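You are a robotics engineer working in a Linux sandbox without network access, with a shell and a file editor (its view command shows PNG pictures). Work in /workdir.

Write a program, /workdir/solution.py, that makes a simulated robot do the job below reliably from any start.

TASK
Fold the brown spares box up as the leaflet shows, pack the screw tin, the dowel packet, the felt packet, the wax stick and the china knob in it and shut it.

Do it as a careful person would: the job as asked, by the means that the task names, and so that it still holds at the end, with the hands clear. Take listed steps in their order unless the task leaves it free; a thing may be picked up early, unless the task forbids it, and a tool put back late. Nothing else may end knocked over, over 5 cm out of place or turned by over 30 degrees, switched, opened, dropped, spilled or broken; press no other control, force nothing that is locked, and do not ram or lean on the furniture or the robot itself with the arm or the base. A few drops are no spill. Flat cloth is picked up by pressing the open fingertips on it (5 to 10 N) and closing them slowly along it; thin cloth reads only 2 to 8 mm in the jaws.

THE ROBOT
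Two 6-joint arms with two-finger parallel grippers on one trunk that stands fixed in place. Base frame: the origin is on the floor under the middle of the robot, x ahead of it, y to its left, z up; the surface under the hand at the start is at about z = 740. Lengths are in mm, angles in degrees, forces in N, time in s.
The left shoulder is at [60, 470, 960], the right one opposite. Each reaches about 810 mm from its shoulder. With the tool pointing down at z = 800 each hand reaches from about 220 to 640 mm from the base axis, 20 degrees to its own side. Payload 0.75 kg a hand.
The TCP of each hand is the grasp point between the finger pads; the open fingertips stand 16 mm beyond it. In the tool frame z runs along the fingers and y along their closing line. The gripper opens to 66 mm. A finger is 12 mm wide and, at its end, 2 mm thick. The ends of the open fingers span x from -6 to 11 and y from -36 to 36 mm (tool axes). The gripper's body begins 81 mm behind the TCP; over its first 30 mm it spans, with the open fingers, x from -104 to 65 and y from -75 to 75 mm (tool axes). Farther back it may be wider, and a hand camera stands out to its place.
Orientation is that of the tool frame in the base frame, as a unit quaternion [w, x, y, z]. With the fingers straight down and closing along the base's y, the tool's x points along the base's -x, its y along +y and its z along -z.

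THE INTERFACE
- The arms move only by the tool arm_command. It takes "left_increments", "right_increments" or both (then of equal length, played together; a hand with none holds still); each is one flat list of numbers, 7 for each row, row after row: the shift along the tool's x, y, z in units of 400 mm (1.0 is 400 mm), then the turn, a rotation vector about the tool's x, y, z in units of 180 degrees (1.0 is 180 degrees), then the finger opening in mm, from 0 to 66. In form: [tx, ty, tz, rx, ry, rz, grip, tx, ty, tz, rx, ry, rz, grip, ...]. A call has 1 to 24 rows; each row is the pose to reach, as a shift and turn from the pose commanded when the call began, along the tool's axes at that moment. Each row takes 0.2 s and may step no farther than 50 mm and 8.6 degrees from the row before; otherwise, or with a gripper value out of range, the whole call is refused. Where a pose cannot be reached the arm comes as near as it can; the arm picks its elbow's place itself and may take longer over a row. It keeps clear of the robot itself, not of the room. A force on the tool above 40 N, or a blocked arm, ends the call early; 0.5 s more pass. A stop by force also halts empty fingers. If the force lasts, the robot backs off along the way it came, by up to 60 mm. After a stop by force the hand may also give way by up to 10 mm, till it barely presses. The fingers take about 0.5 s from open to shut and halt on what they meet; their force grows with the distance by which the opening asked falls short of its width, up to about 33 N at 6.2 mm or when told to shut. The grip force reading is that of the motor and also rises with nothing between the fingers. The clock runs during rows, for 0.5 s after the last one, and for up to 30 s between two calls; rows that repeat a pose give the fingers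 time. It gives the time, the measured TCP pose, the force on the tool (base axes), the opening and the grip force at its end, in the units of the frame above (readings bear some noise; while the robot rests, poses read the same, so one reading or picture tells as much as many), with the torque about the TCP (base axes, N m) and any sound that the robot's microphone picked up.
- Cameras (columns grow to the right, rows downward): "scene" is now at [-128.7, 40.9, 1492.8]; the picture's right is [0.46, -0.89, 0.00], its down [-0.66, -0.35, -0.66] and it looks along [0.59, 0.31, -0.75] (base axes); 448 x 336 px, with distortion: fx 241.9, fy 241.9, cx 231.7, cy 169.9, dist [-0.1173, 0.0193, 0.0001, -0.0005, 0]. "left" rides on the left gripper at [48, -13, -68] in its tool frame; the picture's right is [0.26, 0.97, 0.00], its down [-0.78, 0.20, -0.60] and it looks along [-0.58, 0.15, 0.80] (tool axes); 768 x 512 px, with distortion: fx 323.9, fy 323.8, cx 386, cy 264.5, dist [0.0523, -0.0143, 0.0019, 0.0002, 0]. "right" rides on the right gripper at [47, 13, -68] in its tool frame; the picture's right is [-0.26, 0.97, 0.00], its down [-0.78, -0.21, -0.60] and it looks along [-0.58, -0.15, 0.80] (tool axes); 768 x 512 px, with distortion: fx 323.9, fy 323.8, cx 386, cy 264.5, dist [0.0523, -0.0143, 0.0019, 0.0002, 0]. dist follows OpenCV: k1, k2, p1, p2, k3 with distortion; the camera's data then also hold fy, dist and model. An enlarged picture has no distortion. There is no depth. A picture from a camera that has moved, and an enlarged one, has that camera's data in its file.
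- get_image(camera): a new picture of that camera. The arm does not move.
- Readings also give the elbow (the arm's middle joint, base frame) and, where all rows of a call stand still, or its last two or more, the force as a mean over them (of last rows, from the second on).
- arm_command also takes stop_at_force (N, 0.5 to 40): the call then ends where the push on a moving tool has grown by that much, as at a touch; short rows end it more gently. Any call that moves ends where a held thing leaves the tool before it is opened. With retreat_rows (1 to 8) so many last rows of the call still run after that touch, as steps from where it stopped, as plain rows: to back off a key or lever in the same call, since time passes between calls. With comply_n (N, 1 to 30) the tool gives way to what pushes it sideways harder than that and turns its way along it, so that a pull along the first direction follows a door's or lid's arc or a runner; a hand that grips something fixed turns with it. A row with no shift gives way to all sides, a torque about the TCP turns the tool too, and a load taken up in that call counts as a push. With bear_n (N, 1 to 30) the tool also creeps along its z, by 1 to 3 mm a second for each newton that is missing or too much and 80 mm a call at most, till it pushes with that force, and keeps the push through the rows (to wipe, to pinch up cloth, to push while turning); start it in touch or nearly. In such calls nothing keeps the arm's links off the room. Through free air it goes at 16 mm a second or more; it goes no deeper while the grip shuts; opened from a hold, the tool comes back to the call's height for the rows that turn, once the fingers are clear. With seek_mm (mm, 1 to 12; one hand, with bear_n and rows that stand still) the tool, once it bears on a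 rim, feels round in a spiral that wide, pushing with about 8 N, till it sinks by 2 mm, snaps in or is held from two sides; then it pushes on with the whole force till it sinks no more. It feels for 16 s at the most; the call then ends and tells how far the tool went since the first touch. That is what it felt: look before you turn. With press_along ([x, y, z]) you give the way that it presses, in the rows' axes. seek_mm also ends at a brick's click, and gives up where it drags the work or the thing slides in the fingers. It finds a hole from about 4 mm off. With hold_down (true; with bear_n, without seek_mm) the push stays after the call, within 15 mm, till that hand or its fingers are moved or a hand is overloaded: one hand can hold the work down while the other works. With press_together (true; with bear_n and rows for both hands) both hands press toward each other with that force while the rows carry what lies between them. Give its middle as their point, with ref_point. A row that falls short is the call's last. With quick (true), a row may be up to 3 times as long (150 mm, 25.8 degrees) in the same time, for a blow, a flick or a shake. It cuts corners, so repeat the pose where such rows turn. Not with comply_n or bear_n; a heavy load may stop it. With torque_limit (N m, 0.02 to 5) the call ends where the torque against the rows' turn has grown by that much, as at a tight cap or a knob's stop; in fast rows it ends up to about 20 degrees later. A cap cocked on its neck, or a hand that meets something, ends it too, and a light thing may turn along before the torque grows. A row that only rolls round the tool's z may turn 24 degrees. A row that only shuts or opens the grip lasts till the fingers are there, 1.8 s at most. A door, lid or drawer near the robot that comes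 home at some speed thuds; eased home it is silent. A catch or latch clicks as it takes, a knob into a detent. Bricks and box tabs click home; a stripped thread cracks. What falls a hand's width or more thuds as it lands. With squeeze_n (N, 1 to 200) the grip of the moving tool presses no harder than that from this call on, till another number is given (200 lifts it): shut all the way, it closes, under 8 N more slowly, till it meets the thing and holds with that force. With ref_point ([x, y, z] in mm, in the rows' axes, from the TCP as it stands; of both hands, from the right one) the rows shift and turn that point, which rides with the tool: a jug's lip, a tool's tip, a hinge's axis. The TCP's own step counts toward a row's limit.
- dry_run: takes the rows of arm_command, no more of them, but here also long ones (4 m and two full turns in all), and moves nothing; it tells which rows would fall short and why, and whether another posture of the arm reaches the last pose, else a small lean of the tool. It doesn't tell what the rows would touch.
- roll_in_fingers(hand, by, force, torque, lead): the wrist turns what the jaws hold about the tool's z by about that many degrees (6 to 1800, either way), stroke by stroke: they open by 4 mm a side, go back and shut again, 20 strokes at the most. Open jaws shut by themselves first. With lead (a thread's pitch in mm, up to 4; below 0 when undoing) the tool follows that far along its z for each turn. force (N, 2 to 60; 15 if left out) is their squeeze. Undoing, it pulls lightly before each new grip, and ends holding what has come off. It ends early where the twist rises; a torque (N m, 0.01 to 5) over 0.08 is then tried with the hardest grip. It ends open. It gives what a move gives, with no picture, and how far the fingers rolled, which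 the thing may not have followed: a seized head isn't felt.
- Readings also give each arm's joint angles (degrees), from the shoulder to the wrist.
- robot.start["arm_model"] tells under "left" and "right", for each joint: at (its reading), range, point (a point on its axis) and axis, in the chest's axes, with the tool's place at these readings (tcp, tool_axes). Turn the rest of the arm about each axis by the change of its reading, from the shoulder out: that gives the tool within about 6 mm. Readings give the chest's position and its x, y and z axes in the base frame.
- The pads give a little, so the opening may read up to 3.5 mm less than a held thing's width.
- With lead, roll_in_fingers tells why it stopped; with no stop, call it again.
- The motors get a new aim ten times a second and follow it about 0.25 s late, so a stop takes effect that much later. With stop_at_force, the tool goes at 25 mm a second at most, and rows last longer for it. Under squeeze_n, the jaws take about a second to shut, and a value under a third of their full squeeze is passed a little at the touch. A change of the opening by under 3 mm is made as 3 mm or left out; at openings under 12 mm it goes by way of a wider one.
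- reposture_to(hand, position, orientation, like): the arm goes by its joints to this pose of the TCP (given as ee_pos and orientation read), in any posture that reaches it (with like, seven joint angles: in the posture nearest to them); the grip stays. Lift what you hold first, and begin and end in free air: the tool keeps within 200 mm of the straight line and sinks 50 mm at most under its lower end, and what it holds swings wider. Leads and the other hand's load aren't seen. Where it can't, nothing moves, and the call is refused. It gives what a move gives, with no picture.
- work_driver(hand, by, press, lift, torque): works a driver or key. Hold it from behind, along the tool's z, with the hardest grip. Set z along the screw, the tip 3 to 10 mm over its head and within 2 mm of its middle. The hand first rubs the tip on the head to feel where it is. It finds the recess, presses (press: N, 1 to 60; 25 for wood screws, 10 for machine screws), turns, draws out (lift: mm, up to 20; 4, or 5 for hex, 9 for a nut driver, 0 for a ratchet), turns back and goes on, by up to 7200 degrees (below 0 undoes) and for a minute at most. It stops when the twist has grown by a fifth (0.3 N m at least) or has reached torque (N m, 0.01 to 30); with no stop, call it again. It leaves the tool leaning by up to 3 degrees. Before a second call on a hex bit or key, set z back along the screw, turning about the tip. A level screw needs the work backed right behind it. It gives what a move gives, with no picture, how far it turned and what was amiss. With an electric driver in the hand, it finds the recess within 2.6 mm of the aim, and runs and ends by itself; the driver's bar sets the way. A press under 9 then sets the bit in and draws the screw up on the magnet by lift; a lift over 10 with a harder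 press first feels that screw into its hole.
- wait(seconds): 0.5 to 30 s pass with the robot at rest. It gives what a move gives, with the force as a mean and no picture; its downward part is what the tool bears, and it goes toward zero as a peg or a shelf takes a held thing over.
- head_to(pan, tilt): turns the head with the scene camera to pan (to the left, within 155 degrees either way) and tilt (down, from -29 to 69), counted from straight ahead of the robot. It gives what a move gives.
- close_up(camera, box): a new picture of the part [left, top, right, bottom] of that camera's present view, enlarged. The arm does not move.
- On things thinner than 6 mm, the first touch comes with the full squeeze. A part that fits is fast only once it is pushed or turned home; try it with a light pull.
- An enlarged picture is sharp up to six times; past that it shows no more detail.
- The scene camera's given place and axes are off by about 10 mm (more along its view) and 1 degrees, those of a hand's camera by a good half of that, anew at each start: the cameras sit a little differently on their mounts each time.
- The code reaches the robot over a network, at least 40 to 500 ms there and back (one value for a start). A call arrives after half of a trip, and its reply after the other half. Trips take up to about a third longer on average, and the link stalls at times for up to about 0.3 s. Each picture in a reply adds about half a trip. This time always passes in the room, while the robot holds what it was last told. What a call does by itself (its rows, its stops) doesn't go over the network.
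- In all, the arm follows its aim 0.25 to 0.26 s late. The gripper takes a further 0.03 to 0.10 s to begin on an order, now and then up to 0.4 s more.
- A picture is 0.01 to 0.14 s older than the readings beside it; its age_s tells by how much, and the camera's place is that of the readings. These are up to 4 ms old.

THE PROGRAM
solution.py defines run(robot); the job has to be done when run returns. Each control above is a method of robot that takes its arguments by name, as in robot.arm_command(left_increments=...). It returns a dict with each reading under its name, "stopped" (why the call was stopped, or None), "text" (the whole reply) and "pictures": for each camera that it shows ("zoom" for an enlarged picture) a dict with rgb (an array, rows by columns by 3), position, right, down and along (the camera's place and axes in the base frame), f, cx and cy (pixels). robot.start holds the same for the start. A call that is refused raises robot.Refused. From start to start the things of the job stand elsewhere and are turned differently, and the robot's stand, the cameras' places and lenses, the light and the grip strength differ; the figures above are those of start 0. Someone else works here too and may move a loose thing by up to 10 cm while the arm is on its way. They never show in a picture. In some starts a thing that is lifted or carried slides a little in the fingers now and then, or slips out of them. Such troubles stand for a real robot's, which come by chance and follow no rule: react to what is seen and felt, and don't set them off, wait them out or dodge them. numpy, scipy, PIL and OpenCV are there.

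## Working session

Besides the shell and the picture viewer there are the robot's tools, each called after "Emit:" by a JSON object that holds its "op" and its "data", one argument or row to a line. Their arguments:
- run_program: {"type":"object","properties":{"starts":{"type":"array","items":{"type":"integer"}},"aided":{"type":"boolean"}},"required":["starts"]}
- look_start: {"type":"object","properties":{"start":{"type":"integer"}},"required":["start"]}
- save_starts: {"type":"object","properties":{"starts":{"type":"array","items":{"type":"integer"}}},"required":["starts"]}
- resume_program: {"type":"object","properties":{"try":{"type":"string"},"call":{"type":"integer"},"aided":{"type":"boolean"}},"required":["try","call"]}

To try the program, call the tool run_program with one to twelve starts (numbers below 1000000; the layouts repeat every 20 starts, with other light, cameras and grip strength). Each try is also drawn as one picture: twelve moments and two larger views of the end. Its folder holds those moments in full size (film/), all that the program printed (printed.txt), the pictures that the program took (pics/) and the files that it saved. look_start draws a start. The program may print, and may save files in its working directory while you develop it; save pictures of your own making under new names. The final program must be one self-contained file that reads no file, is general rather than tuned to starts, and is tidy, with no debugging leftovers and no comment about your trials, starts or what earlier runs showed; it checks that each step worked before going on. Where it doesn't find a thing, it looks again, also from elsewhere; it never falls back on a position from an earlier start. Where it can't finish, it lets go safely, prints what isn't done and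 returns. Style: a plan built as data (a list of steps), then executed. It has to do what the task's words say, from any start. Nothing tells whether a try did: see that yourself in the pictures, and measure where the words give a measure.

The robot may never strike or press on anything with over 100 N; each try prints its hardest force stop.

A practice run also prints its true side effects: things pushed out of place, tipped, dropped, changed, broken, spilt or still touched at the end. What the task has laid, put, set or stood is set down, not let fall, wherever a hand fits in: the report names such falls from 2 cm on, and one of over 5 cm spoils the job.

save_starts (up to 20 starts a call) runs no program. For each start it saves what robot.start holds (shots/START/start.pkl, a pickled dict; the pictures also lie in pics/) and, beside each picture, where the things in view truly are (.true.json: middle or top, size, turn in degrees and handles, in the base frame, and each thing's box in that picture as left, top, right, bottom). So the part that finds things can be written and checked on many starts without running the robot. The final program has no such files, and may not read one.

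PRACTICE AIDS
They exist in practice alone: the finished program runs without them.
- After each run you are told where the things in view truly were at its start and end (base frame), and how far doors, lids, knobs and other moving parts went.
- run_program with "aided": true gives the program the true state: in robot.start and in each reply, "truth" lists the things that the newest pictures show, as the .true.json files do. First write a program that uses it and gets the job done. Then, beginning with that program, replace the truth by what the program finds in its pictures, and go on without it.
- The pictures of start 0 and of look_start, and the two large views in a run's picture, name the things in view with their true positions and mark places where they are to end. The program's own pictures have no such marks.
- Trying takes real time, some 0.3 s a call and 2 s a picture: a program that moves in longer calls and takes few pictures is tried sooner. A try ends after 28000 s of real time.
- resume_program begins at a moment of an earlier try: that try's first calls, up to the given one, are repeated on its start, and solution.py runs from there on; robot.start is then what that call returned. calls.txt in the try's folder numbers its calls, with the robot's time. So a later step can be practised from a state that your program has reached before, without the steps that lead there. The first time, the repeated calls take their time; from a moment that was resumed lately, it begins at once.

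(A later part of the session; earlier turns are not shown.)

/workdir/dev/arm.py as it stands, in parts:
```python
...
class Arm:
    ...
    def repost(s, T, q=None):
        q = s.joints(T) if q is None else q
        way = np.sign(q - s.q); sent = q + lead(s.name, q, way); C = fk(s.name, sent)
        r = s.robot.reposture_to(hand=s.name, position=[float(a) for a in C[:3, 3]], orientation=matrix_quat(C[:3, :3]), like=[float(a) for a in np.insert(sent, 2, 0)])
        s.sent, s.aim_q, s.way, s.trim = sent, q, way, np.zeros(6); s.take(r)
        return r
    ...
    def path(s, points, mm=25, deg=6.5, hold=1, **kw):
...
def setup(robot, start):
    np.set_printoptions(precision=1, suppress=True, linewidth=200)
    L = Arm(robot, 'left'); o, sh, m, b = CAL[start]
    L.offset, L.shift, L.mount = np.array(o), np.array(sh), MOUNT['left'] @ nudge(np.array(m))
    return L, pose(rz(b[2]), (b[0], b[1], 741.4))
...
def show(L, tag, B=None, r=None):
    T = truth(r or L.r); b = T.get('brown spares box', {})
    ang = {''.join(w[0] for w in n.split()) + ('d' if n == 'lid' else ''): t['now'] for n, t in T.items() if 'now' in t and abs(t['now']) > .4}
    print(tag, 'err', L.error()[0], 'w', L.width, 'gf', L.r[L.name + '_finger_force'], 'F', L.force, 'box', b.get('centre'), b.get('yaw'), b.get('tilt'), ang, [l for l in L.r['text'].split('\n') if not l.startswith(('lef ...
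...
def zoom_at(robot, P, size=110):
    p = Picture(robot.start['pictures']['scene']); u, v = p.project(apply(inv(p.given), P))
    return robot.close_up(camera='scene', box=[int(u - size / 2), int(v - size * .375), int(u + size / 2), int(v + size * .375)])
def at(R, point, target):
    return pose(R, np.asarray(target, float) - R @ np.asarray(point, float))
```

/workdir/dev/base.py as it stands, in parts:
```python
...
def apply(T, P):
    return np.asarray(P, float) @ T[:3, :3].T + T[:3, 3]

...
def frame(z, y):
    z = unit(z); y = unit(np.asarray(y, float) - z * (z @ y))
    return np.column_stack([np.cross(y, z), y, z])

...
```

```bash
cd /workdir && ls && ls dev runs && cat b.sh lib.py && cat dev/base.py dev/kin.py
```

```text
__pycache__
b.sh
dev
flat.pkl
flat2.pkl
geo.py
lib.py
mont.py
pics
rect.py
rect2.py
runs
shots
solution.py
start0
t1.py
t2.py
t3.py
t4.py
t5.py
t6.py
tab.py
v
dev:
arm.py
base.py
box.py
e1.py
kin.py
vis.py

runs:
002_start0
003_start13
004_start13
005_start13
006_start1
006_start13
006_start2
007_start1
007_start13
007_start2
008_start1
009_start1
010_start1
011_start1
012_start1
#!/bin/bash
cd /workdir; cat "${@/#/dev/}" > solution.py; python3 -m py_compile solution.py
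import pickle,glob,json,os,sys
def use(*fs):
    g=sys._getframe(1).f_globals
    for f in fs: exec(compile(open('/workdir/dev/'+f).read(),f,'exec'),g)
    g['np'].set_printoptions(precision=2,suppress=True,linewidth=200)
import math
import numpy as np
import cv2
from scipy.spatial.transform import Rotation, Slerp
from scipy.optimize import least_squares

def unit(v):
    v = np.asarray(v, float)
    return v / np.linalg.norm(v)

def rot(axis, deg):
    return Rotation.from_rotvec(unit(axis) * math.radians(deg)).as_matrix()

X, Y, Z = np.eye(3)

def pose(R=np.eye(3), p=(0, 0, 0)):
    T = np.eye(4); T[:3, :3] = R; T[:3, 3] = p
    return T

def inv(T):
    return pose(T[:3, :3].T, -T[:3, :3].T @ T[:3, 3])

def apply(T, P):
    return np.asarray(P, float) @ T[:3, :3].T + T[:3, 3]

def rotvec(R):
    return np.degrees(Rotation.from_matrix(R).as_rotvec())

def from_rotvec(v):
    return Rotation.from_rotvec(np.radians(v)).as_matrix()

def frame(z, y):
    z = unit(z); y = unit(np.asarray(y, float) - z * (z @ y))
    return np.column_stack([np.cross(y, z), y, z])

def quat_matrix(q):
    return Rotation.from_quat([q[1], q[2], q[3], q[0]]).as_matrix()

def matrix_quat(R):
    q = Rotation.from_matrix(R).as_quat()
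    return [float(q[3]), float(q[0]), float(q[1]), float(q[2])]

def blend(A, B, s):
    return pose(A[:3, :3] @ from_rotvec(s * rotvec(A[:3, :3].T @ B[:3, :3])), A[:3, 3] + s * (B[:3, 3] - A[:3, 3]))

def gap(A, B):
    return np.linalg.norm(A[:3, 3] - B[:3, 3]), np.linalg.norm(rotvec(A[:3, :3].T @ B[:3, :3]))


SIDE = {'left': -1, 'right': 1}
Q_LOW = np.array([-175, -104, 2, -175, -105, -175.])
Q_HIGH = np.array([175, 70, 178, 175, 126, 175.])
TOOL_AXES = np.array([[0, 0, 1], [0, 1, 0], [-1, 0, 0.]])

def rx(a):
    c, s = math.cos(math.radians(a)), math.sin(math.radians(a))
    return np.array([[1, 0, 0], [0, c, -s], [0, s, c]])
def ry(a):
    c, s = math.cos(math.radians(a)), math.sin(math.radians(a))
    return np.array([[c, 0, s], [0, 1, 0], [-s, 0, c]])
def rz(a):
    c, s = math.cos(math.radians(a)), math.sin(math.radians(a))
    return np.array([[c, -s, 0], [s, c, 0], [0, 0, 1]])

def chain(name, q):
    m = SIDE[name]
    S = np.array([60, -470. * m, 960])
    R1 = rz(m * q[0]); R2 = R1 @ ry(q[1]); E = S + R2 @ [59.55, 0, 300]
    R3 = R2 @ ry(q[2] - 90); W = E + R3[:, 0] * 300
    R4 = R3 @ rx(m * q[3]); R5 = R4 @ ry(q[4]); R6 = R5 @ rx(m * q[5])
    T = pose(R6 @ TOOL_AXES, W + R6[:, 0] * 199.7)
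    axes = np.array([m * Z, R1[:, 1], R1[:, 1], m * R3[:, 0], R4[:, 1], m * R5[:, 0]])
    return T, np.array([S, S, E, W, W, W]), axes

def fk(name, q):
    return chain(name, q)[0]

def ik(name, T, near=None):
    m = SIDE[name]
    R6 = T[:3, :3] @ TOOL_AXES.T
    d = T[:3, 3] - 199.7 * R6[:, 0] - [60, -470. * m, 960]
    a, b, L = math.hypot(59.55, 300), 300., np.linalg.norm(d)
    if L > a + b - 0.01 or L < 80:
        return None
    phi = math.degrees(math.atan2(d[1], d[0]))
    up = math.degrees(math.atan2(d[2], math.hypot(d[0], d[1])))
    A = math.degrees(math.acos((a * a + L * L - b * b) / (2 * a * L)))
    B = math.degrees(math.acos((b * b + L * L - a * a) / (2 * b * L)))
    q2 = 90 - up - A - math.degrees(math.atan2(59.55, 300))
    q3 = B - up + 90 - q2
    M = (rz(phi) @ ry(q2 + q3 - 90)).T @ R6
    out = []
    for s in (1, -1):
        q5 = s * math.degrees(math.acos(np.clip(M[0, 0], -1, 1)))
        q4 = math.degrees(math.atan2(s * M[1, 0], -s * M[2, 0]))
        q6 = math.degrees(math.atan2(s * M[0, 1], s * M[0, 2]))
        out.append(np.array([m * phi, q2, q3, m * q4, q5, m * q6]))
    return out[0] if near is None else min(out, key=lambda q: np.abs(q - near)[3:].sum())
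```

```bash
cd /workdir && cat dev/arm.py dev/box.py dev/e1.py
```

```text
def weight_torques(name, q):
    T, P, A = chain(name, q)
    masses = [((P[1] + P[2]) / 2, 0.8, 1), ((P[2] + P[3]) / 2, 0.7, 2), (0.6 * P[3] + 0.4 * T[:3, 3], 0.8, 5)]
    return np.array([sum(-9.81e-3 * m * ((p - P[j])[1] * A[j][0] - (p - P[j])[0] * A[j][1]) for p, m, link in masses if link >= j) for j in range(6)])

def lead(name, q, way):
    """How far the joints must be told beyond q to get there, against their sag and friction."""
    g = weight_torques(name, q)
    return (np.array([0, -.15, 0, 0, 0, 0]) - np.array([0, .17, .145, .5, .55, 0]) * g
            + way * (np.array([.19, .42, .41, .17, .22, .18]) + np.array([0, .09, 0, 0, 0, 0]) * np.abs(g)))
LOG = []

class Arm:
    def __init__(s, robot, name):
        s.robot, s.name = robot, name
        s.offset, s.shift, s.mount = np.zeros(6), np.zeros(3), MOUNT[name]
        s.way = np.zeros(6); s.trim = np.zeros(6)
        s.take(robot.start)
        s.sent = s.q.copy(); s.aim_q = s.q.copy(); s.grip = s.width
    def take(s, r):
        s.r = r
        if s.name + '_ee_pos' not in r: return
        q = np.delete(r[s.name + '_joint angles'], 2); T, P, A = chain(s.name, q)
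        J = np.cross(A, T[:3, 3] - P).T * math.pi / 180
        s.q = q + J.T @ np.linalg.solve(J @ J.T + 16 * np.eye(3), np.array(r[s.name + '_ee_pos']) - T[:3, 3])
        s.width = r[s.name + '_grip_width']; s.force = np.array(r[s.name + '_ft_force'])
    def true(s, q):
        T = fk(s.name, q + s.offset); T[:3, 3] += s.shift
        return T
    @property
    def now(s): return s.true(s.q)
    @property
    def aim(s): return s.true(s.aim_q)
    def joints(s, T, near=None):
        q = ik(s.name, pose(T[:3, :3], T[:3, 3] - s.shift), None if near is None else near + s.offset)
        return None if q is None else q - s.offset
    def repost(s, T, q=None):
        q = s.joints(T) if q is None else q
        way = np.sign(q - s.q); sent = q + lead(s.name, q, way); C = fk(s.name, sent)
        r = s.robot.reposture_to(hand=s.name, position=[float(a) for a in C[:3, 3]], orientation=matrix_quat(C[:3, :3]), like=[float(a) for a in np.insert(sent, 2, 0)])
        s.sent, s.aim_q, s.way, s.trim = sent, q, way, np.zeros(6); s.take(r)
        return r
    def send(s, rows, **kw):
        for i in range(0, len(rows), 24):
            part = rows[i:i + 24]; I = inv(fk(s.name, s.sent)); flat = []
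            for sent, g in part:
                D = I @ fk(s.name, sent)
                flat += [*(D[:3, 3] / 400), *(rotvec(D[:3, :3]) / 180), min(66, max(0, g))]
            r = s.robot.arm_command(**{s.name + '_increments': [float(a) for a in flat]}, **kw)
            s.take(r); s.sent, s.grip = part[-1]
            if r['stopped']:
                print('STOPPED', r['stopped']); s.sent = s.q.copy(); s.aim_q = s.q.copy(); break
        LOG.append((s.sent.copy(), s.q.copy(), s.way.copy(), s.aim_q.copy(), s.force.copy(), r[s.name + '_ft_torque']))
        return r
    def path(s, points, mm=25, deg=6.5, hold=1, **kw):
        rows = []; A, g0, q, anchor = s.aim, s.grip, s.aim_q, s.aim_q.copy()
        for w in points:
            B, g = w if isinstance(w, tuple) else (w, g0)
            d, a = gap(A, B); n = max(1, math.ceil(d / mm - 1e-6), math.ceil(a / deg - 1e-6))
            for i in range(1, n + 1):
                q = s.joints(blend(A, B, i / n), q)
                moved = np.abs(q - anchor) > 0.08
                s.way = np.where(moved, np.sign(q - anchor), s.way); anchor = np.where(moved, q, anchor)
                rows.append((q + lead(s.name, q, s.way) + s.trim, g0 + (g - g0) * i / n))
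            A, g0 = B, g
        s.aim_q = q
        return s.send(rows + [rows[-1]] * hold, **kw)
    def go(s, T, grip=None, **kw):
        return s.path([(T, s.grip if grip is None else grip)], **kw)
    def error(s):
        return s.now[:3, 3] - s.aim[:3, 3], rotvec(s.now[:3, :3] @ s.aim[:3, :3].T)

CAL = {13: ([-0.75, -0.27, 0.51, 3.12, 0.61, -0.29], [4, 3.9, .6], [0.04, 0.23, -0.46, -2.49, 2.13, -7.02], (463.3, 361.9, .37)),
       1: ([0.96, 0.21, -0.28, -2.96, -1.34, -1.2], [-6.45, -1.75, 0], [0.33, 0.77, 0.11, 1.81, -3.14, -12.98], (451.2, 395.7, 5.94)),
       2: ([1.1, 0.14, -0.09, -4.1, 1.21, 1.44], [3.93, -4.22, .86], [0.03, 0.1, -0.65, 5.04, -3.16, -12.79], (431.8, 387.2, -4.68))}
def setup(robot, start):
    np.set_printoptions(precision=1, suppress=True, linewidth=200)
    L = Arm(robot, 'left'); o, sh, m, b = CAL[start]
    L.offset, L.shift, L.mount = np.array(o), np.array(sh), MOUNT['left'] @ nudge(np.array(m))
    return L, pose(rz(b[2]), (b[0], b[1], 741.4))
DOWN = frame(-Z, Y)

def truth(r):
    return {t['name'].replace('brown spares box ', ''): t for t in r.get('truth', [])}
def show(L, tag, B=None, r=None):
    T = truth(r or L.r); b = T.get('brown spares box', {})
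    ang = {''.join(w[0] for w in n.split()) + ('d' if n == 'lid' else ''): t['now'] for n, t in T.items() if 'now' in t and abs(t['now']) > .4}
    print(tag, 'err', L.error()[0], 'w', L.width, 'gf', L.r[L.name + '_finger_force'], 'F', L.force, 'box', b.get('centre'), b.get('yaw'), b.get('tilt'), ang, [l for l in L.r['text'].split('\n') if not l.startswith(('left_','right_','time_s','chest','head pan','left joints allow','right joints allow'))] or '')
def peek(robot, box=None):
    r = robot.get_image(camera='scene') if box is None else robot.close_up(camera='scene', box=box)
    return r
def zoom_at(robot, P, size=110):
    p = Picture(robot.start['pictures']['scene']); u, v = p.project(apply(inv(p.given), P))
    return robot.close_up(camera='scene', box=[int(u - size / 2), int(v - size * .375), int(u + size / 2), int(v + size * .375)])
def at(R, point, target):
    return pose(R, np.asarray(target, float) - R @ np.asarray(point, float))

CARD = 2.8
TABLE = 740.0
def mirrored(half):
    return half + [(-u, v) for u, v in reversed(half)]
def flip(poly, su, sv):
    return [(su * u, sv * v) for u, v in poly]
EAR = [(99.3, 78.2), (149.9, 78.2), (149.9, 118), (140.5, 138.4), (99.3, 138.4)]
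WING = [(92.3, 143), (97.5, 143), (110.5, 150.5), (122, 163), (131.5, 178), (139.3, 194.5), (139.3, 265.2), (94, 283), (92.3, 283)]
SIDE_WALL = [(96.4, -78.2), (151.7, -78.2), (151.7, 78.2), (96.4, 78.2)]
# name: parent, a point of the hinge, the way the panel points from it when flat, outline in the flat blank
PANELS = {
    'base': (None, None, None, mirrored([(96.4, -81.6), (96.4, 81.6)])),
    'left side': ('base', (-96.4, 0), (-1, 0), flip(SIDE_WALL, -1, 1)),
    'right side': ('base', (96.4, 0), (1, 0), SIDE_WALL),
    'left front ear': ('left side', (0, -78.2), (0, -1), flip(EAR, -1, -1)),
    'right front ear': ('right side', (0, -78.2), (0, -1), flip(EAR, 1, -1)),
    'left back ear': ('left side', (0, 78.2), (0, 1), flip(EAR, -1, 1)),
    'right back ear': ('right side', (0, 78.2), (0, 1), EAR),
    'front wall': ('base', (0, -81.6), (0, -1), mirrored([(96.4, -81.6), (96.4, -136.6)])),
    'wall top': ('front wall', (0, -136.6), (0, -1), mirrored([(93.8, -136.6), (93.8, -143.4)])),
    'inner wall': ('wall top', (0, -143.4), (0, -1), mirrored([(93.8, -143.4), (91, -196.8), (71.2, -196.8), (69.7, -199.8), (36.6, -199.8), (35, -196.8)])),
    'back wall': ('base', (0, 81.6), (0, 1), mirrored([(96.4, 81.6), (96.4, 136.4)])),
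    'lid': ('back wall', (0, 136.4), (0, 1), mirrored([(92.3, 136.4), (92.3, 290)])),
    'left lid wing': ('lid', (-92.3, 0), (-1, 0), flip(WING, -1, 1)),
    'right lid wing': ('lid', (92.3, 0), (1, 0), WING),
    'lid flap': ('lid', (0, 290), (0, 1), mirrored([(87.6, 290), (75.8, 337)])),
}
NAMES = list(PANELS)

def panel_poses(angles):
    """Where each panel's flat coordinates go in the box's frame."""
    T = {'base': np.eye(4)}
    for name in NAMES[1:]:
        parent, at, way, _ = PANELS[name]
        a = angles.get(name, 0.0)
        R = ry(-way[0] * a) if way[0] else rx(way[1] * a); p = np.array([*at, 0.0])
        T[name] = T[parent] @ pose(R, p - R @ p)
    return T

def outline_samples(step=4.0):
    """Points on the cut edges: panel, edge number, place, direction and outward normal."""
    rows = []; edge = 0
    polys = {n: np.array(PANELS[n][3], np.float32) for n in NAMES}
    for k, name in enumerate(NAMES):
        poly = polys[name]
        for a, b in zip(poly, np.roll(poly, -1, 0)):
            length = np.linalg.norm(b - a); d = (b - a) / length; n = np.array([d[1], -d[0]])
            if cv2.pointPolygonTest(poly, tuple(map(float, (a + b) / 2 + 0.3 * n)), False) > 0: n = -n
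            count = int(round(length / step)); edge += 1
            for f in (np.arange(count) + 0.5) / max(count, 1):
                p = a + (b - a) * f
                near = [o for o in NAMES if o != name and cv2.pointPolygonTest(polys[o], tuple(map(float, p + 0.5 * n)), False) > 0]
                if not near: rows.append((k, edge, *p, *d, *n))
    return np.array(rows)
OUTLINE = outline_samples()

def in_polygon(poly, P):
    a = np.asarray(poly, float); b = np.roll(a, -1, 0); x, y = P[:, :1], P[:, 1:2]
    cross = ((a[:, 1] > y) != (b[:, 1] > y)) & (x < a[:, 0] + (y - a[:, 1]) * (b[:, 0] - a[:, 0]) / (b[:, 1] - a[:, 1] + 1e-9))
    return cross.sum(1) % 2 == 1

def depth_along(T, rays):
    """For rays from the camera: the multiple of each ray at which it first meets a panel, and that panel."""
    best = np.full(len(rays), np.inf); which = np.full(len(rays), -1)
    for k, name in enumerate(NAMES):
        I = inv(T[name]); o = I[:3, 3]; d = rays @ I[:3, :3].T
        s = -o[2] / (d[:, 2] + 1e-9)
        hit = (s > 0) & (s < best) & in_polygon(PANELS[name][3], o[:2] + s[:, None] * d[:, :2])
        best[hit] = s[hit]; which[hit] = k
    return best, which

def finger_mask(pic, mount, width):
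    mask = np.zeros((pic.h, pic.w), np.uint8); I = inv(mount)
    for sign in (-1, 1):
        for C in (finger_corners(width, sign, 55), np.array([[x, sign * (width / 2 + y), z] for x, z in ((22, -36), (30, -48), (-24, -40), (-28, -60), (26, -58)) for y in (4, 27)])):
            P = apply(I, np.concatenate([C + (C[j] - C) * f for j in range(len(C)) for f in (0, .25, .5)]))
            P = P[P[:, 2] > 8]
            cv2.fillConvexPoly(mask, cv2.convexHull(np.clip(pic.project(P), -2000, 2000).astype(np.int32)), 1)
    dark = cv2.morphologyEx((pic.rgb.max(2) < 75).astype(np.uint8), cv2.MORPH_OPEN, np.ones((5, 5), np.uint8))
    return cv2.dilate(mask | dark, np.ones((9, 9), np.uint8))
def run(robot):
    L,B=setup(robot,1)
    o=-X; h=np.array([-96.4,0,1.4])
    def P(a,w,dz=0,d=4,g=None):
        R=frame(-Z*math.cos(math.radians(a))+o*math.sin(math.radians(a)),o)
        return B@at(R,(3.3,-w/2-.8,16),h-o*d+Z*dz),(w if g is None else g)
    a0=-1.8; dz=-1.5
    L.repost(P(a0,66,60)[0])
    L.path([P(a0,66,8)])
    L.path([P(a0,66,dz)],mm=3); show(L,f'dz{dz}')
    L.path([P(a0,61,dz)],mm=1,hold=1); show(L,'pinch')
    L.path([P(a0,58.5,dz,g=0)],hold=6,squeeze_n=5); show(L,'pinch')
    robot.close_up(camera='left',box=[420,170,600,290])
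    w=L.width
    for a in (3,10,20,30,40):
        L.path([P(a,w,dz,g=0)],deg=2); show(L,f'a{a}'); w=L.width
        if a in(10,30): zoom_at(robot,apply(B,h),80)
    L.path([P(40,66,dz)],hold=3); show(L,'open')
    L.path([P(45,66,30)],hold=3); show(L,'up')
    L.path([P(0,66,100)],hold=3); show(L,'up',r=zoom_at(robot,apply(B,h),80))
```

```bash
cd /workdir && cat dev/vis.py; cat shots/1/pics/*scene*.true.json | head -c 5000
```

```text
from scipy.ndimage import map_coordinates, gaussian_filter1d

def nudge(x):
    return pose(from_rotvec(x[:3]), x[3:6])

class Picture:
    def __init__(s, p):
        s.rgb = p['rgb']; s.f, s.fy, s.cx, s.cy = p['f'], p.get('fy', p['f']), p['cx'], p['cy']
        s.dist = np.array(p.get('dist', np.zeros(5)), float)
        s.given = pose(frame(p['along'], p['down']), p['position'])
        s.h, s.w = s.rgb.shape[:2]
        s.log = np.log(cv2.GaussianBlur(s.rgb.astype(np.float32), (0, 0), 0.8) + 12)
    def project(s, P):
        z = np.maximum(P[..., 2], 1.0); x, y = P[..., 0] / z, P[..., 1] / z
        k1, k2, p1, p2 = s.dist[:4]; r = np.minimum(x * x + y * y, 2.6); k = 1 + k1 * r + k2 * r * r
        return np.stack([s.f * (x * k + 2 * p1 * x * y + p2 * (r + 2 * x * x)) + s.cx,
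                         s.fy * (y * k + p1 * (r + 2 * y * y) + 2 * p2 * x * y) + s.cy], -1)
    def inside(s, uv, margin=3):
        return (uv[..., 0] > margin) & (uv[..., 0] < s.w - 1 - margin) & (uv[..., 1] > margin) & (uv[..., 1] < s.h - 1 - margin)
    def sample(s, image, uv):
        uv = uv.astype(np.float32).reshape(len(uv), -1, 2)
        return cv2.remap(image, uv[..., 0] - PIXEL, uv[..., 1] - PIXEL, cv2.INTER_LINEAR, borderMode=cv2.BORDER_REPLICATE)

PIXEL = 0.0
MOUNT = {'left': pose(frame([-.577, .153, .802], [-.778, .205, -.597]), [47.4, -12.5, -68.4]),
         'right': pose(frame([-.577, -.153, .802], [-.778, -.205, -.597]), [47.4, 12.5, -68.4])}
FINGER = dict(xp=8.4, xm=-1.7, t=1.63, bp=0.2, bm=0.356, ao=0.44, ai=0.098, h=0.04)

def finger_corners(width, sign, back, F=FINGER):
    h = width / 2 + F['h']
    return np.array([[x, sign * y, 16 - d] for d in (0, back) for x, y in (
        (F['xp'] + F['bp'] * d, h + F['t'] + F['ao'] * d), (F['xp'] + F['bp'] * d, h + F['ai'] * d),
        (F['xm'] - F['bm'] * d, h + F['ai'] * d), (F['xm'] - F['bm'] * d, h + F['t'] + F['ao'] * d))])

def finger_outline(width, mount):
    """(sign, corner a, corner b, fraction) of points on the fingers' silhouettes."""
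    out = []
    for sign in (-1, 1):
        P = apply(inv(mount), finger_corners(width, sign, 40)); xy = P[:, :2] / P[:, 2:]
        hull = cv2.convexHull(xy.astype(np.float32), returnPoints=False)[:, 0]
        for a, b in zip(hull, np.roll(hull, -1)):
            if min(a, b) < 4:
                n = int(np.linalg.norm(xy[a] - xy[b]) * 324 / (3 if max(a, b) < 4 else 8))
                out += [(sign, a, b, f) for f in np.linspace(0, 1, n + 2)[1:-1]]
    return np.array(out)

def finger_points(width, outline, F=FINGER):
    C = np.array([finger_corners(width, -1, 40, F), finger_corners(width, 1, 40, F)])
    k = (outline[:, 0] > 0).astype(int); A, B = C[k, outline[:, 1].astype(int)], C[k, outline[:, 2].astype(int)]
    return A + (B - A) * outline[:, 3:], (B - A) / np.linalg.norm(B - A, axis=1)[:, None]

def finger_edges(pic, width, mount, reach, F=FINGER):
    outline = finger_outline(width, mount); P, D = finger_points(width, outline, F); I = inv(mount)
    uv = pic.project(apply(I, P)); t = pic.project(apply(I, P + 0.2 * D)) - uv
    n = np.stack([t[:, 1], -t[:, 0]], 1) / np.linalg.norm(t, axis=1)[:, None]
    steps = np.arange(-reach - 2, reach + 2.1, 0.5)
    line = np.exp(pic.sample(pic.log, uv[:, None] + n[:, None] * steps[:, None])).mean(2)
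    slope = gaussian_filter1d(line, 2, axis=1, order=1) * 2
    inner = np.roll(line, 6, axis=1)
    slope = np.where(inner < 105, slope, 0)[:, 4:-4]; k = slope.argmax(1)
    ok = (slope.max(1) > 8) & pic.inside(uv, 8) & (k > 0) & (k < slope.shape[1] - 1)
    i = np.flatnonzero(ok); a, b, c = slope[i, k[i] - 1], slope[i, k[i]], slope[i, k[i] + 1]
    offset = steps[4:-4][k[i]] + 0.25 * (a - c) / np.minimum(a - 2 * b + c, -1e-6)
    return outline[i], uv[i] + n[i] * offset[:, None], n[i]

def fit_mount(name, shots, F=FINGER):
    x = np.zeros(6); sigma = np.array([.4] * 3 + [4, 4, 10])
    for reach in (40, 25, 12, 6, 3):
        found = [finger_edges(pic, w, MOUNT[name] @ nudge(x), reach, F) for pic, w in shots]
        points = [finger_points(w, f[0], F)[0] for f, (_, w) in zip(found, shots)]
        def residual(x):
            I = inv(MOUNT[name] @ nudge(x))
            return np.concatenate([((pic.project(apply(I, P)) - uv) * n).sum(1) for (pic, _), P, (_, uv, n) in zip(shots, points, found)] + [x / sigma * 0.5])
        fit = least_squares(residual, x, loss='cauchy', f_scale=reach / 5); x = fit.x
    return MOUNT[name] @ nudge(x), x, fit.fun[:-6]
{"time_s": 0.0, "things": [{"name": "brown spares box", "centre": [451.0, 396.0, 741.0], "size": [193.0, 163.0, 3.0], "yaw": 6.0, "tilt": 0, "foot_top_z": [740.0, 743.0], "box": [170, 92, 217, 129]}, {"name": "screw tin", "centre": [453.0, 96.0, 753.0], "size": [49.0, 49.0, 19.0], "yaw": -96.0, "tilt": 0, "foot_top_z": [744.0, 763.0], "box": [253, 118, 265, 129]}, {"name": "brown spares box inside", "top": [451.0, 397.0, 743.0], "size": [166.0, 126.0], "yaw": 6.0}, {"name": "dowel packet", "centre": [359.0, 80.0, 753.0], "size": [60.0, 34.0, 18.0], "yaw": -90.0, "tilt": 0, "foot_top_z": [744.0, 762.0], "box": [249, 136, 265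, 148]}, {"name": "felt packet", "centre": [442.0, 12.0, 752.0], "size": [40.0, 40.0, 17.0], "yaw": -104.0, "tilt": 0, "foot_top_z": [744.0, 761.0], "box": [271, 124, 284, 137]}, {"name": "wax stick", "centre": [347.0, -35.0, 752.0], "size": [62.0, 22.0, 17.0], "yaw": -101.0, "tilt": 0, "foot_top_z": [744.0, 761.0], "box": [276, 146, 293, 158]}, {"name": "china knob", "centre": [437.0, -66.0, 756.0], "size": [33.0, 33.0, 24.0], "yaw": -96.0, "tilt": 0, "foot_top_z": [744.0, 768.0], "box": [291, 131, 300, 140]}, {"name": "flat grey tray", "centre": [399.0, 18.0, 745.0], "size": [250.0, 200.0, 10.0], "yaw": -96.0, "tilt": 0, "foot_top_z": [740.0, 750.0], "box": [237, 113, 308, 169]}, {"name": "brown spares box inner wall", "centre": [469.0, 226.0, 741.0], "handles": [[471.0, 207.0, 741.0]], "moves": "turns", "axis": [-0.99, -0.1, 0.0], "pivot": [466.0, 253.0, 741.0], "now": -0.0, "shut_open": [90.0, 0.0], "box": [221, 99, 241, 133]}, {"name": "brown spares box left front ear", "centre": [339.0, 276.0, 741.0], "handles": [[352.0, 254.0, 741.0]], "moves": "turns", "axis": [-0.99, -0.1, 0.0], "pivot": [335.0, 305.0, 741.0], "now": -0.0, "shut_open": [90.0, 0.0], "box": [202, 129, 219, 141]}, {"name": "brown spares box wall top", "centre": [466.0, 256.0, 741.0], "moves": "turns", "axis": [-0.99, -0.1, 0.0], "pivot": [466.0, 260.0, 741.0], "now": -0.0, "shut_open": [90.0, 0.0], "box": [219, 98, 230, 131]}, {"name": "brown spares box left side", "centre": [328.0, 383.0, 741.0], "moves": "turns", "axis": [-0.1, 0.99, 0.0], "pivot": [355.0, 386.0, 741.0], "now": 0.0, "shut_open": [90.0, 0.0], "box": [166, 123, 205, 139]}, {"name": "brown spares box front wall", "centre": [463.0, 287.0, 741.0], "moves": "turns", "axis": [-0.99, -0.1, 0.0], "pivot": [460.0, 314.0, 741.0], "now": -0.0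, "shut_open": [90.0, 0.0], "box": [206, 96, 229, 131]}, {"name": "brown spares box left back ear", "centre": [317.0, 490.0, 741.0], "handles": [[325.0, 513.0, 741.0]], "moves": "turns", "axis": [0.99, 0.1, 0.0], "pivot": [319.0, 460.0, 741.0], "now": 0.0, "shut_open": [90.0, 0.0], "box": [155, 121, 170, 132]}]}
```

```bash
cd /workdir && ls v runs/012_start1 runs/012_start1/pics | head -80; cat runs/012_start1/printed.txt
```

```text
runs/012_start1:
calls.txt
film
film.png
pics
printed.txt
solution.py

runs/012_start1/pics:
000_left.json
000_left.png
000_right.json
000_right.png
000_scene.json
000_scene.png
007_zoom.json
007_zoom.png
011_zoom.json
011_zoom.png
015_zoom.json
015_zoom.png
021_zoom.json
021_zoom.png

v:
leaf.png
m.png
m2.png
scenes0.png
scenes1.png
dz-1.5 err [-0.7  1.2  1.9] w 65.3 gf 0.0 F [-4.3  0.4 12.2] box [452.0, 395.0, 741.0] 6.0 0 {} 
pinch err [0.1 0.5 1.7] w 61.5 gf 0.0 F [-6.6  1.4  9.7] box [453.0, 396.0, 741.0] 6.0 0 {} 
pinch err [0.9 0.4 1.8] w 57.1 gf 2.9 F [-5.3  1.1  9.1] box [453.0, 395.0, 741.0] 6.0 0 {} 
a3 err [0.5 0.4 1.9] w 56.8 gf 6.5 F [-6.3  1.5 10.6] box [453.0, 395.0, 741.0] 6.0 0 {'ls': 5.1} 
a10 err [1.5 0.1 0.9] w 41.8 gf 0.0 F [-1.8  0.8  0.6] box [453.0, 395.0, 742.0] 6.0 0 {} 
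a20 err [-0.1  0.3  0. ] w 8.2 gf 0.0 F [-2.   0.1  0.7] box [453.0, 395.0, 742.0] 6.0 0 {} 
a30 err [ 0.5 -0.2  0.9] w 0.0 gf 0.1 F [-3.4  0.   1.4] box [453.0, 395.0, 742.0] 6.0 0 {} 
a40 err [-0.7 -0.6  1.9] w 0.0 gf 0.0 F [-4.5 -1.2  6.2] box [454.0, 395.0, 741.0] 6.0 0 {} 
open err [ 1.3 -0.6  2.4] w 66.0 gf 0.0 F [ 3.6 -0.4 -1.1] box [460.0, 395.0, 742.0] 7.0 0 {} 
up err [-0.2  1.   0.6] w 66.0 gf 0.0 F [-1.   0.6 -2.4] box [460.0, 395.0, 742.0] 7.0 0 {} 
up err [ 1.1 -0.7 -0.2] w 66.0 gf 0.1 F [ 2.1 -0.3 -0.5] box [460.0, 395.0, 742.0] 7.0 0 {} 
```

View /workdir/start0/pics/000_scene.png

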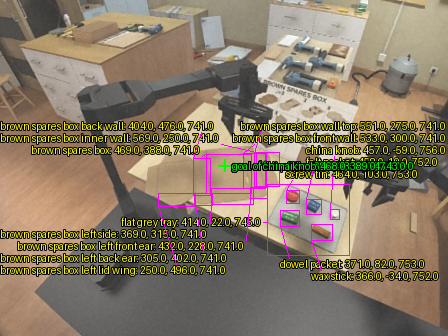

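View /workdir/start0/pics/000_left.png

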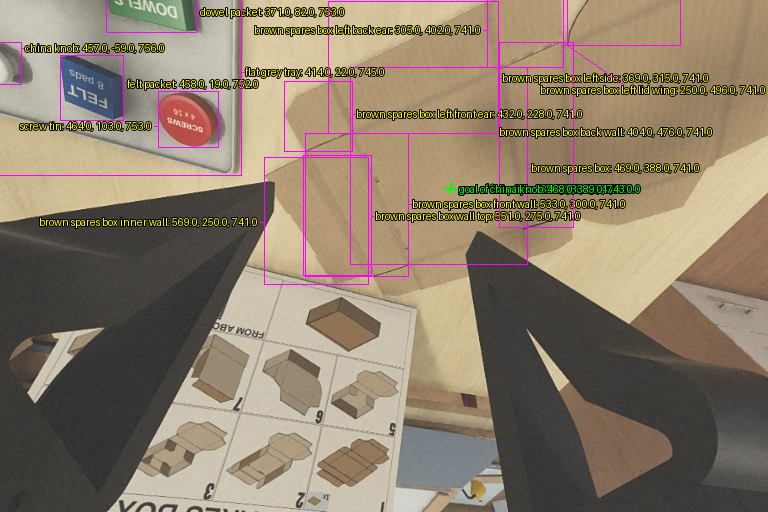

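View /workdir/v/leaf.png

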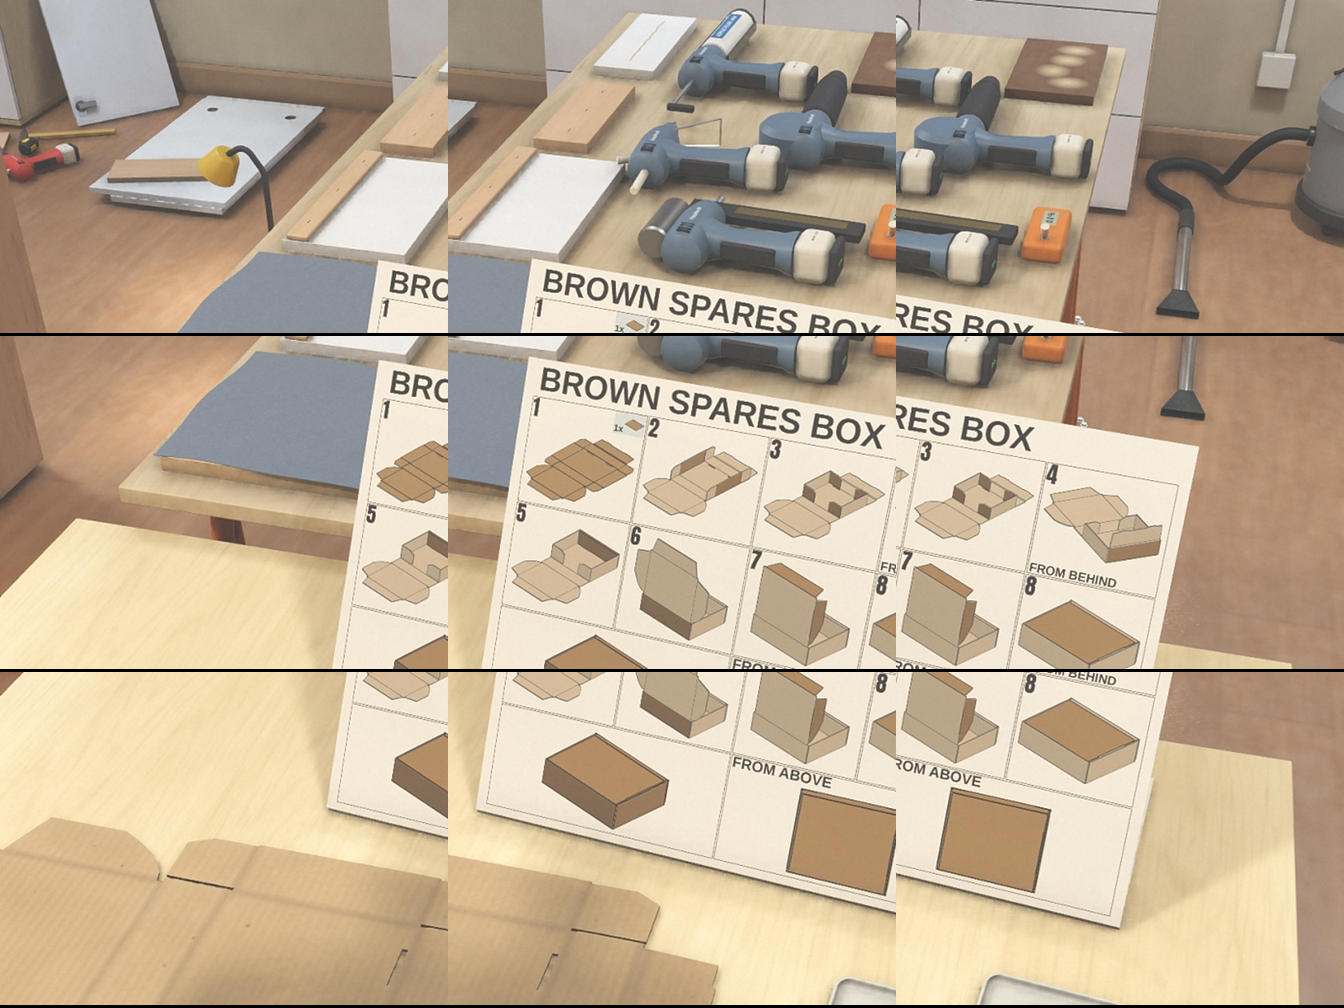

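```bash
cd /workdir && python3 mont.py v/m.png 2 640 runs/012_start1/pics/007_zoom.png runs/012_start1/pics/011_zoom.png runs/012_start1/pics/015_zoom.png runs/012_start1/pics/021_zoom.png && echo ok; cat mont.py
```

```text
ok
import sys
from PIL import Image, ImageDraw
# usage: mont.py out cols width files...
out,cols,w=sys.argv[1],int(sys.argv[2]),int(sys.argv[3]); fs=sys.argv[4:]
ims=[Image.open(f).convert('RGB') for f in fs]
h=max(int(w*i.size[1]/i.size[0]) for i in ims); rows=(len(ims)+cols-1)//cols
W=Image.new('RGB',(w*cols,h*rows))
for k,(im,f) in enumerate(zip(ims,fs)):
    im=im.resize((w,int(w*im.size[1]/im.size[0])),Image.LANCZOS); ImageDraw.Draw(im).text((3,3),f.split('/')[-1],fill=(255,0,0))
    W.paste(im,((k%cols)*w,(k//cols)*h))
W.save(out)
```

View /workdir/v/m.png

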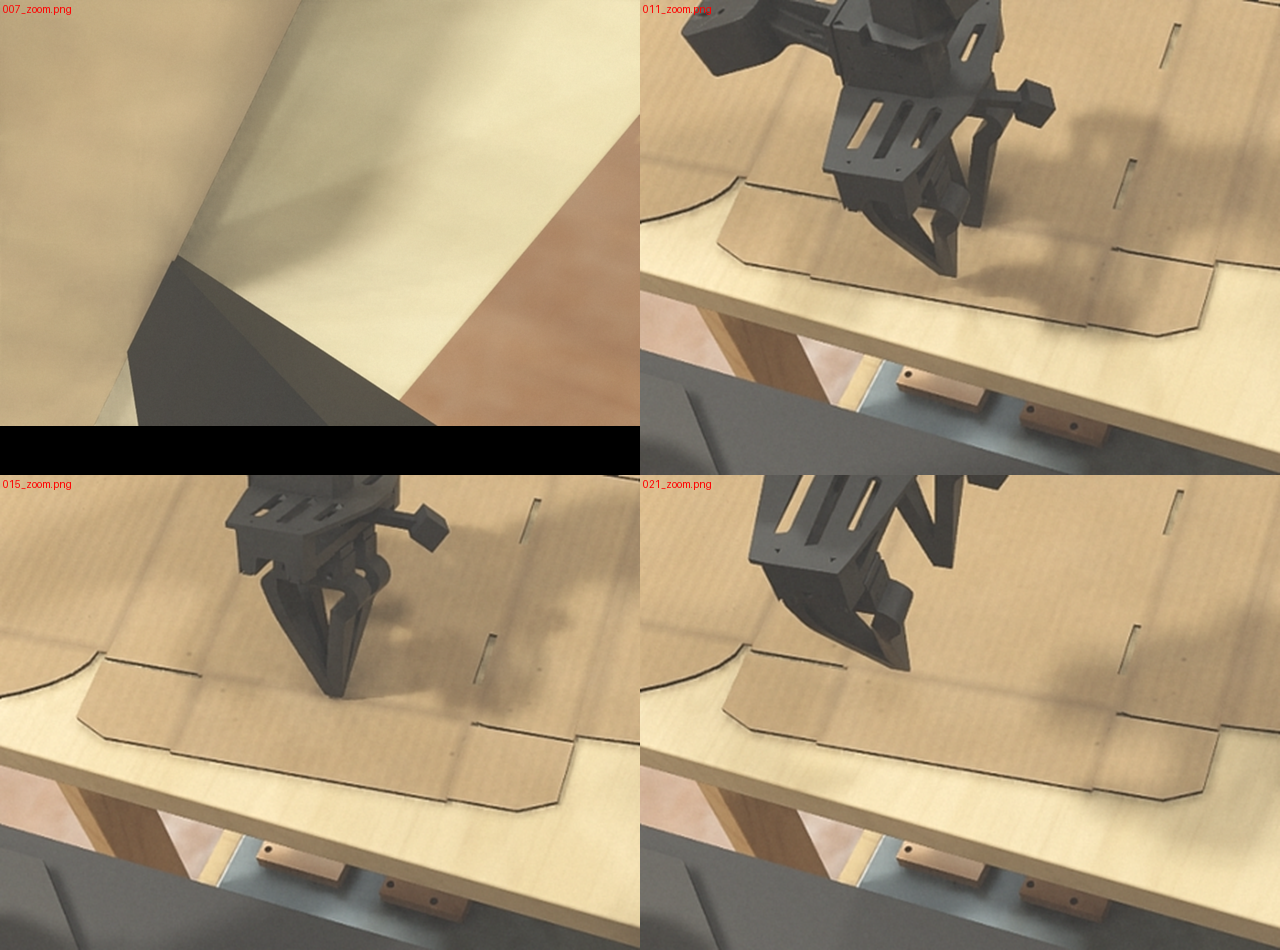

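```bash
cd /workdir && cat > dev/e1.py <<'EOF'
def run(robot):
    L,B=setup(robot,1)
    o=-X; h=np.array([-96.4,0,0.0]); Lf=55.3
    def P(b,d,dz,lean0,g=None,up=0,w=None):
        tip=h-o*d+Z*1.5
        edge=h+Lf*(o*math.cos(math.radians(b))+Z*math.sin(math.radians(b)))
        v=edge+Z*1.5-tip; a=math.degrees(math.atan2(v[2],v@o))+lean0; w=np.linalg.norm(v) if w is None else w
        R=frame(-Z*math.cos(math.radians(a))+o*math.sin(math.radians(a)),o)
        return B@at(R,(3.3,-w/2,16),tip+Z*(dz+up)),(w if g is None else g)
    L.repost(P(0,8,0,0,up=60)[0])
    for d,dz,l0,sq in ((8,-2.5,-2.5,10),):
        L.path([P(0,d,dz,l0,up=10,w=66)])
        L.path([P(0,d,dz,l0,w=66)],mm=3); show(L,f'down')
        L.path([P(0,d,dz,l0,g=0)],hold=4,squeeze_n=sq); show(L,'pinch')
        for b in (3,6,10,15,20,30,40,50):
            L.path([P(b,d,dz,l0,g=0)],deg=2,hold=0); show(L,f'b{b}')
            if L.width<45: break
        zoom_at(robot,apply(B,h),80)
        L.path([P(b,d,dz,l0,g=66)],hold=3); show(L,'open')
        L.path([P(b,d,dz,l0,g=66,up=40)],hold=3); show(L,'up')
EOF
./b.sh base.py kin.py vis.py box.py arm.py e1.py
```

```text
(no output)
```

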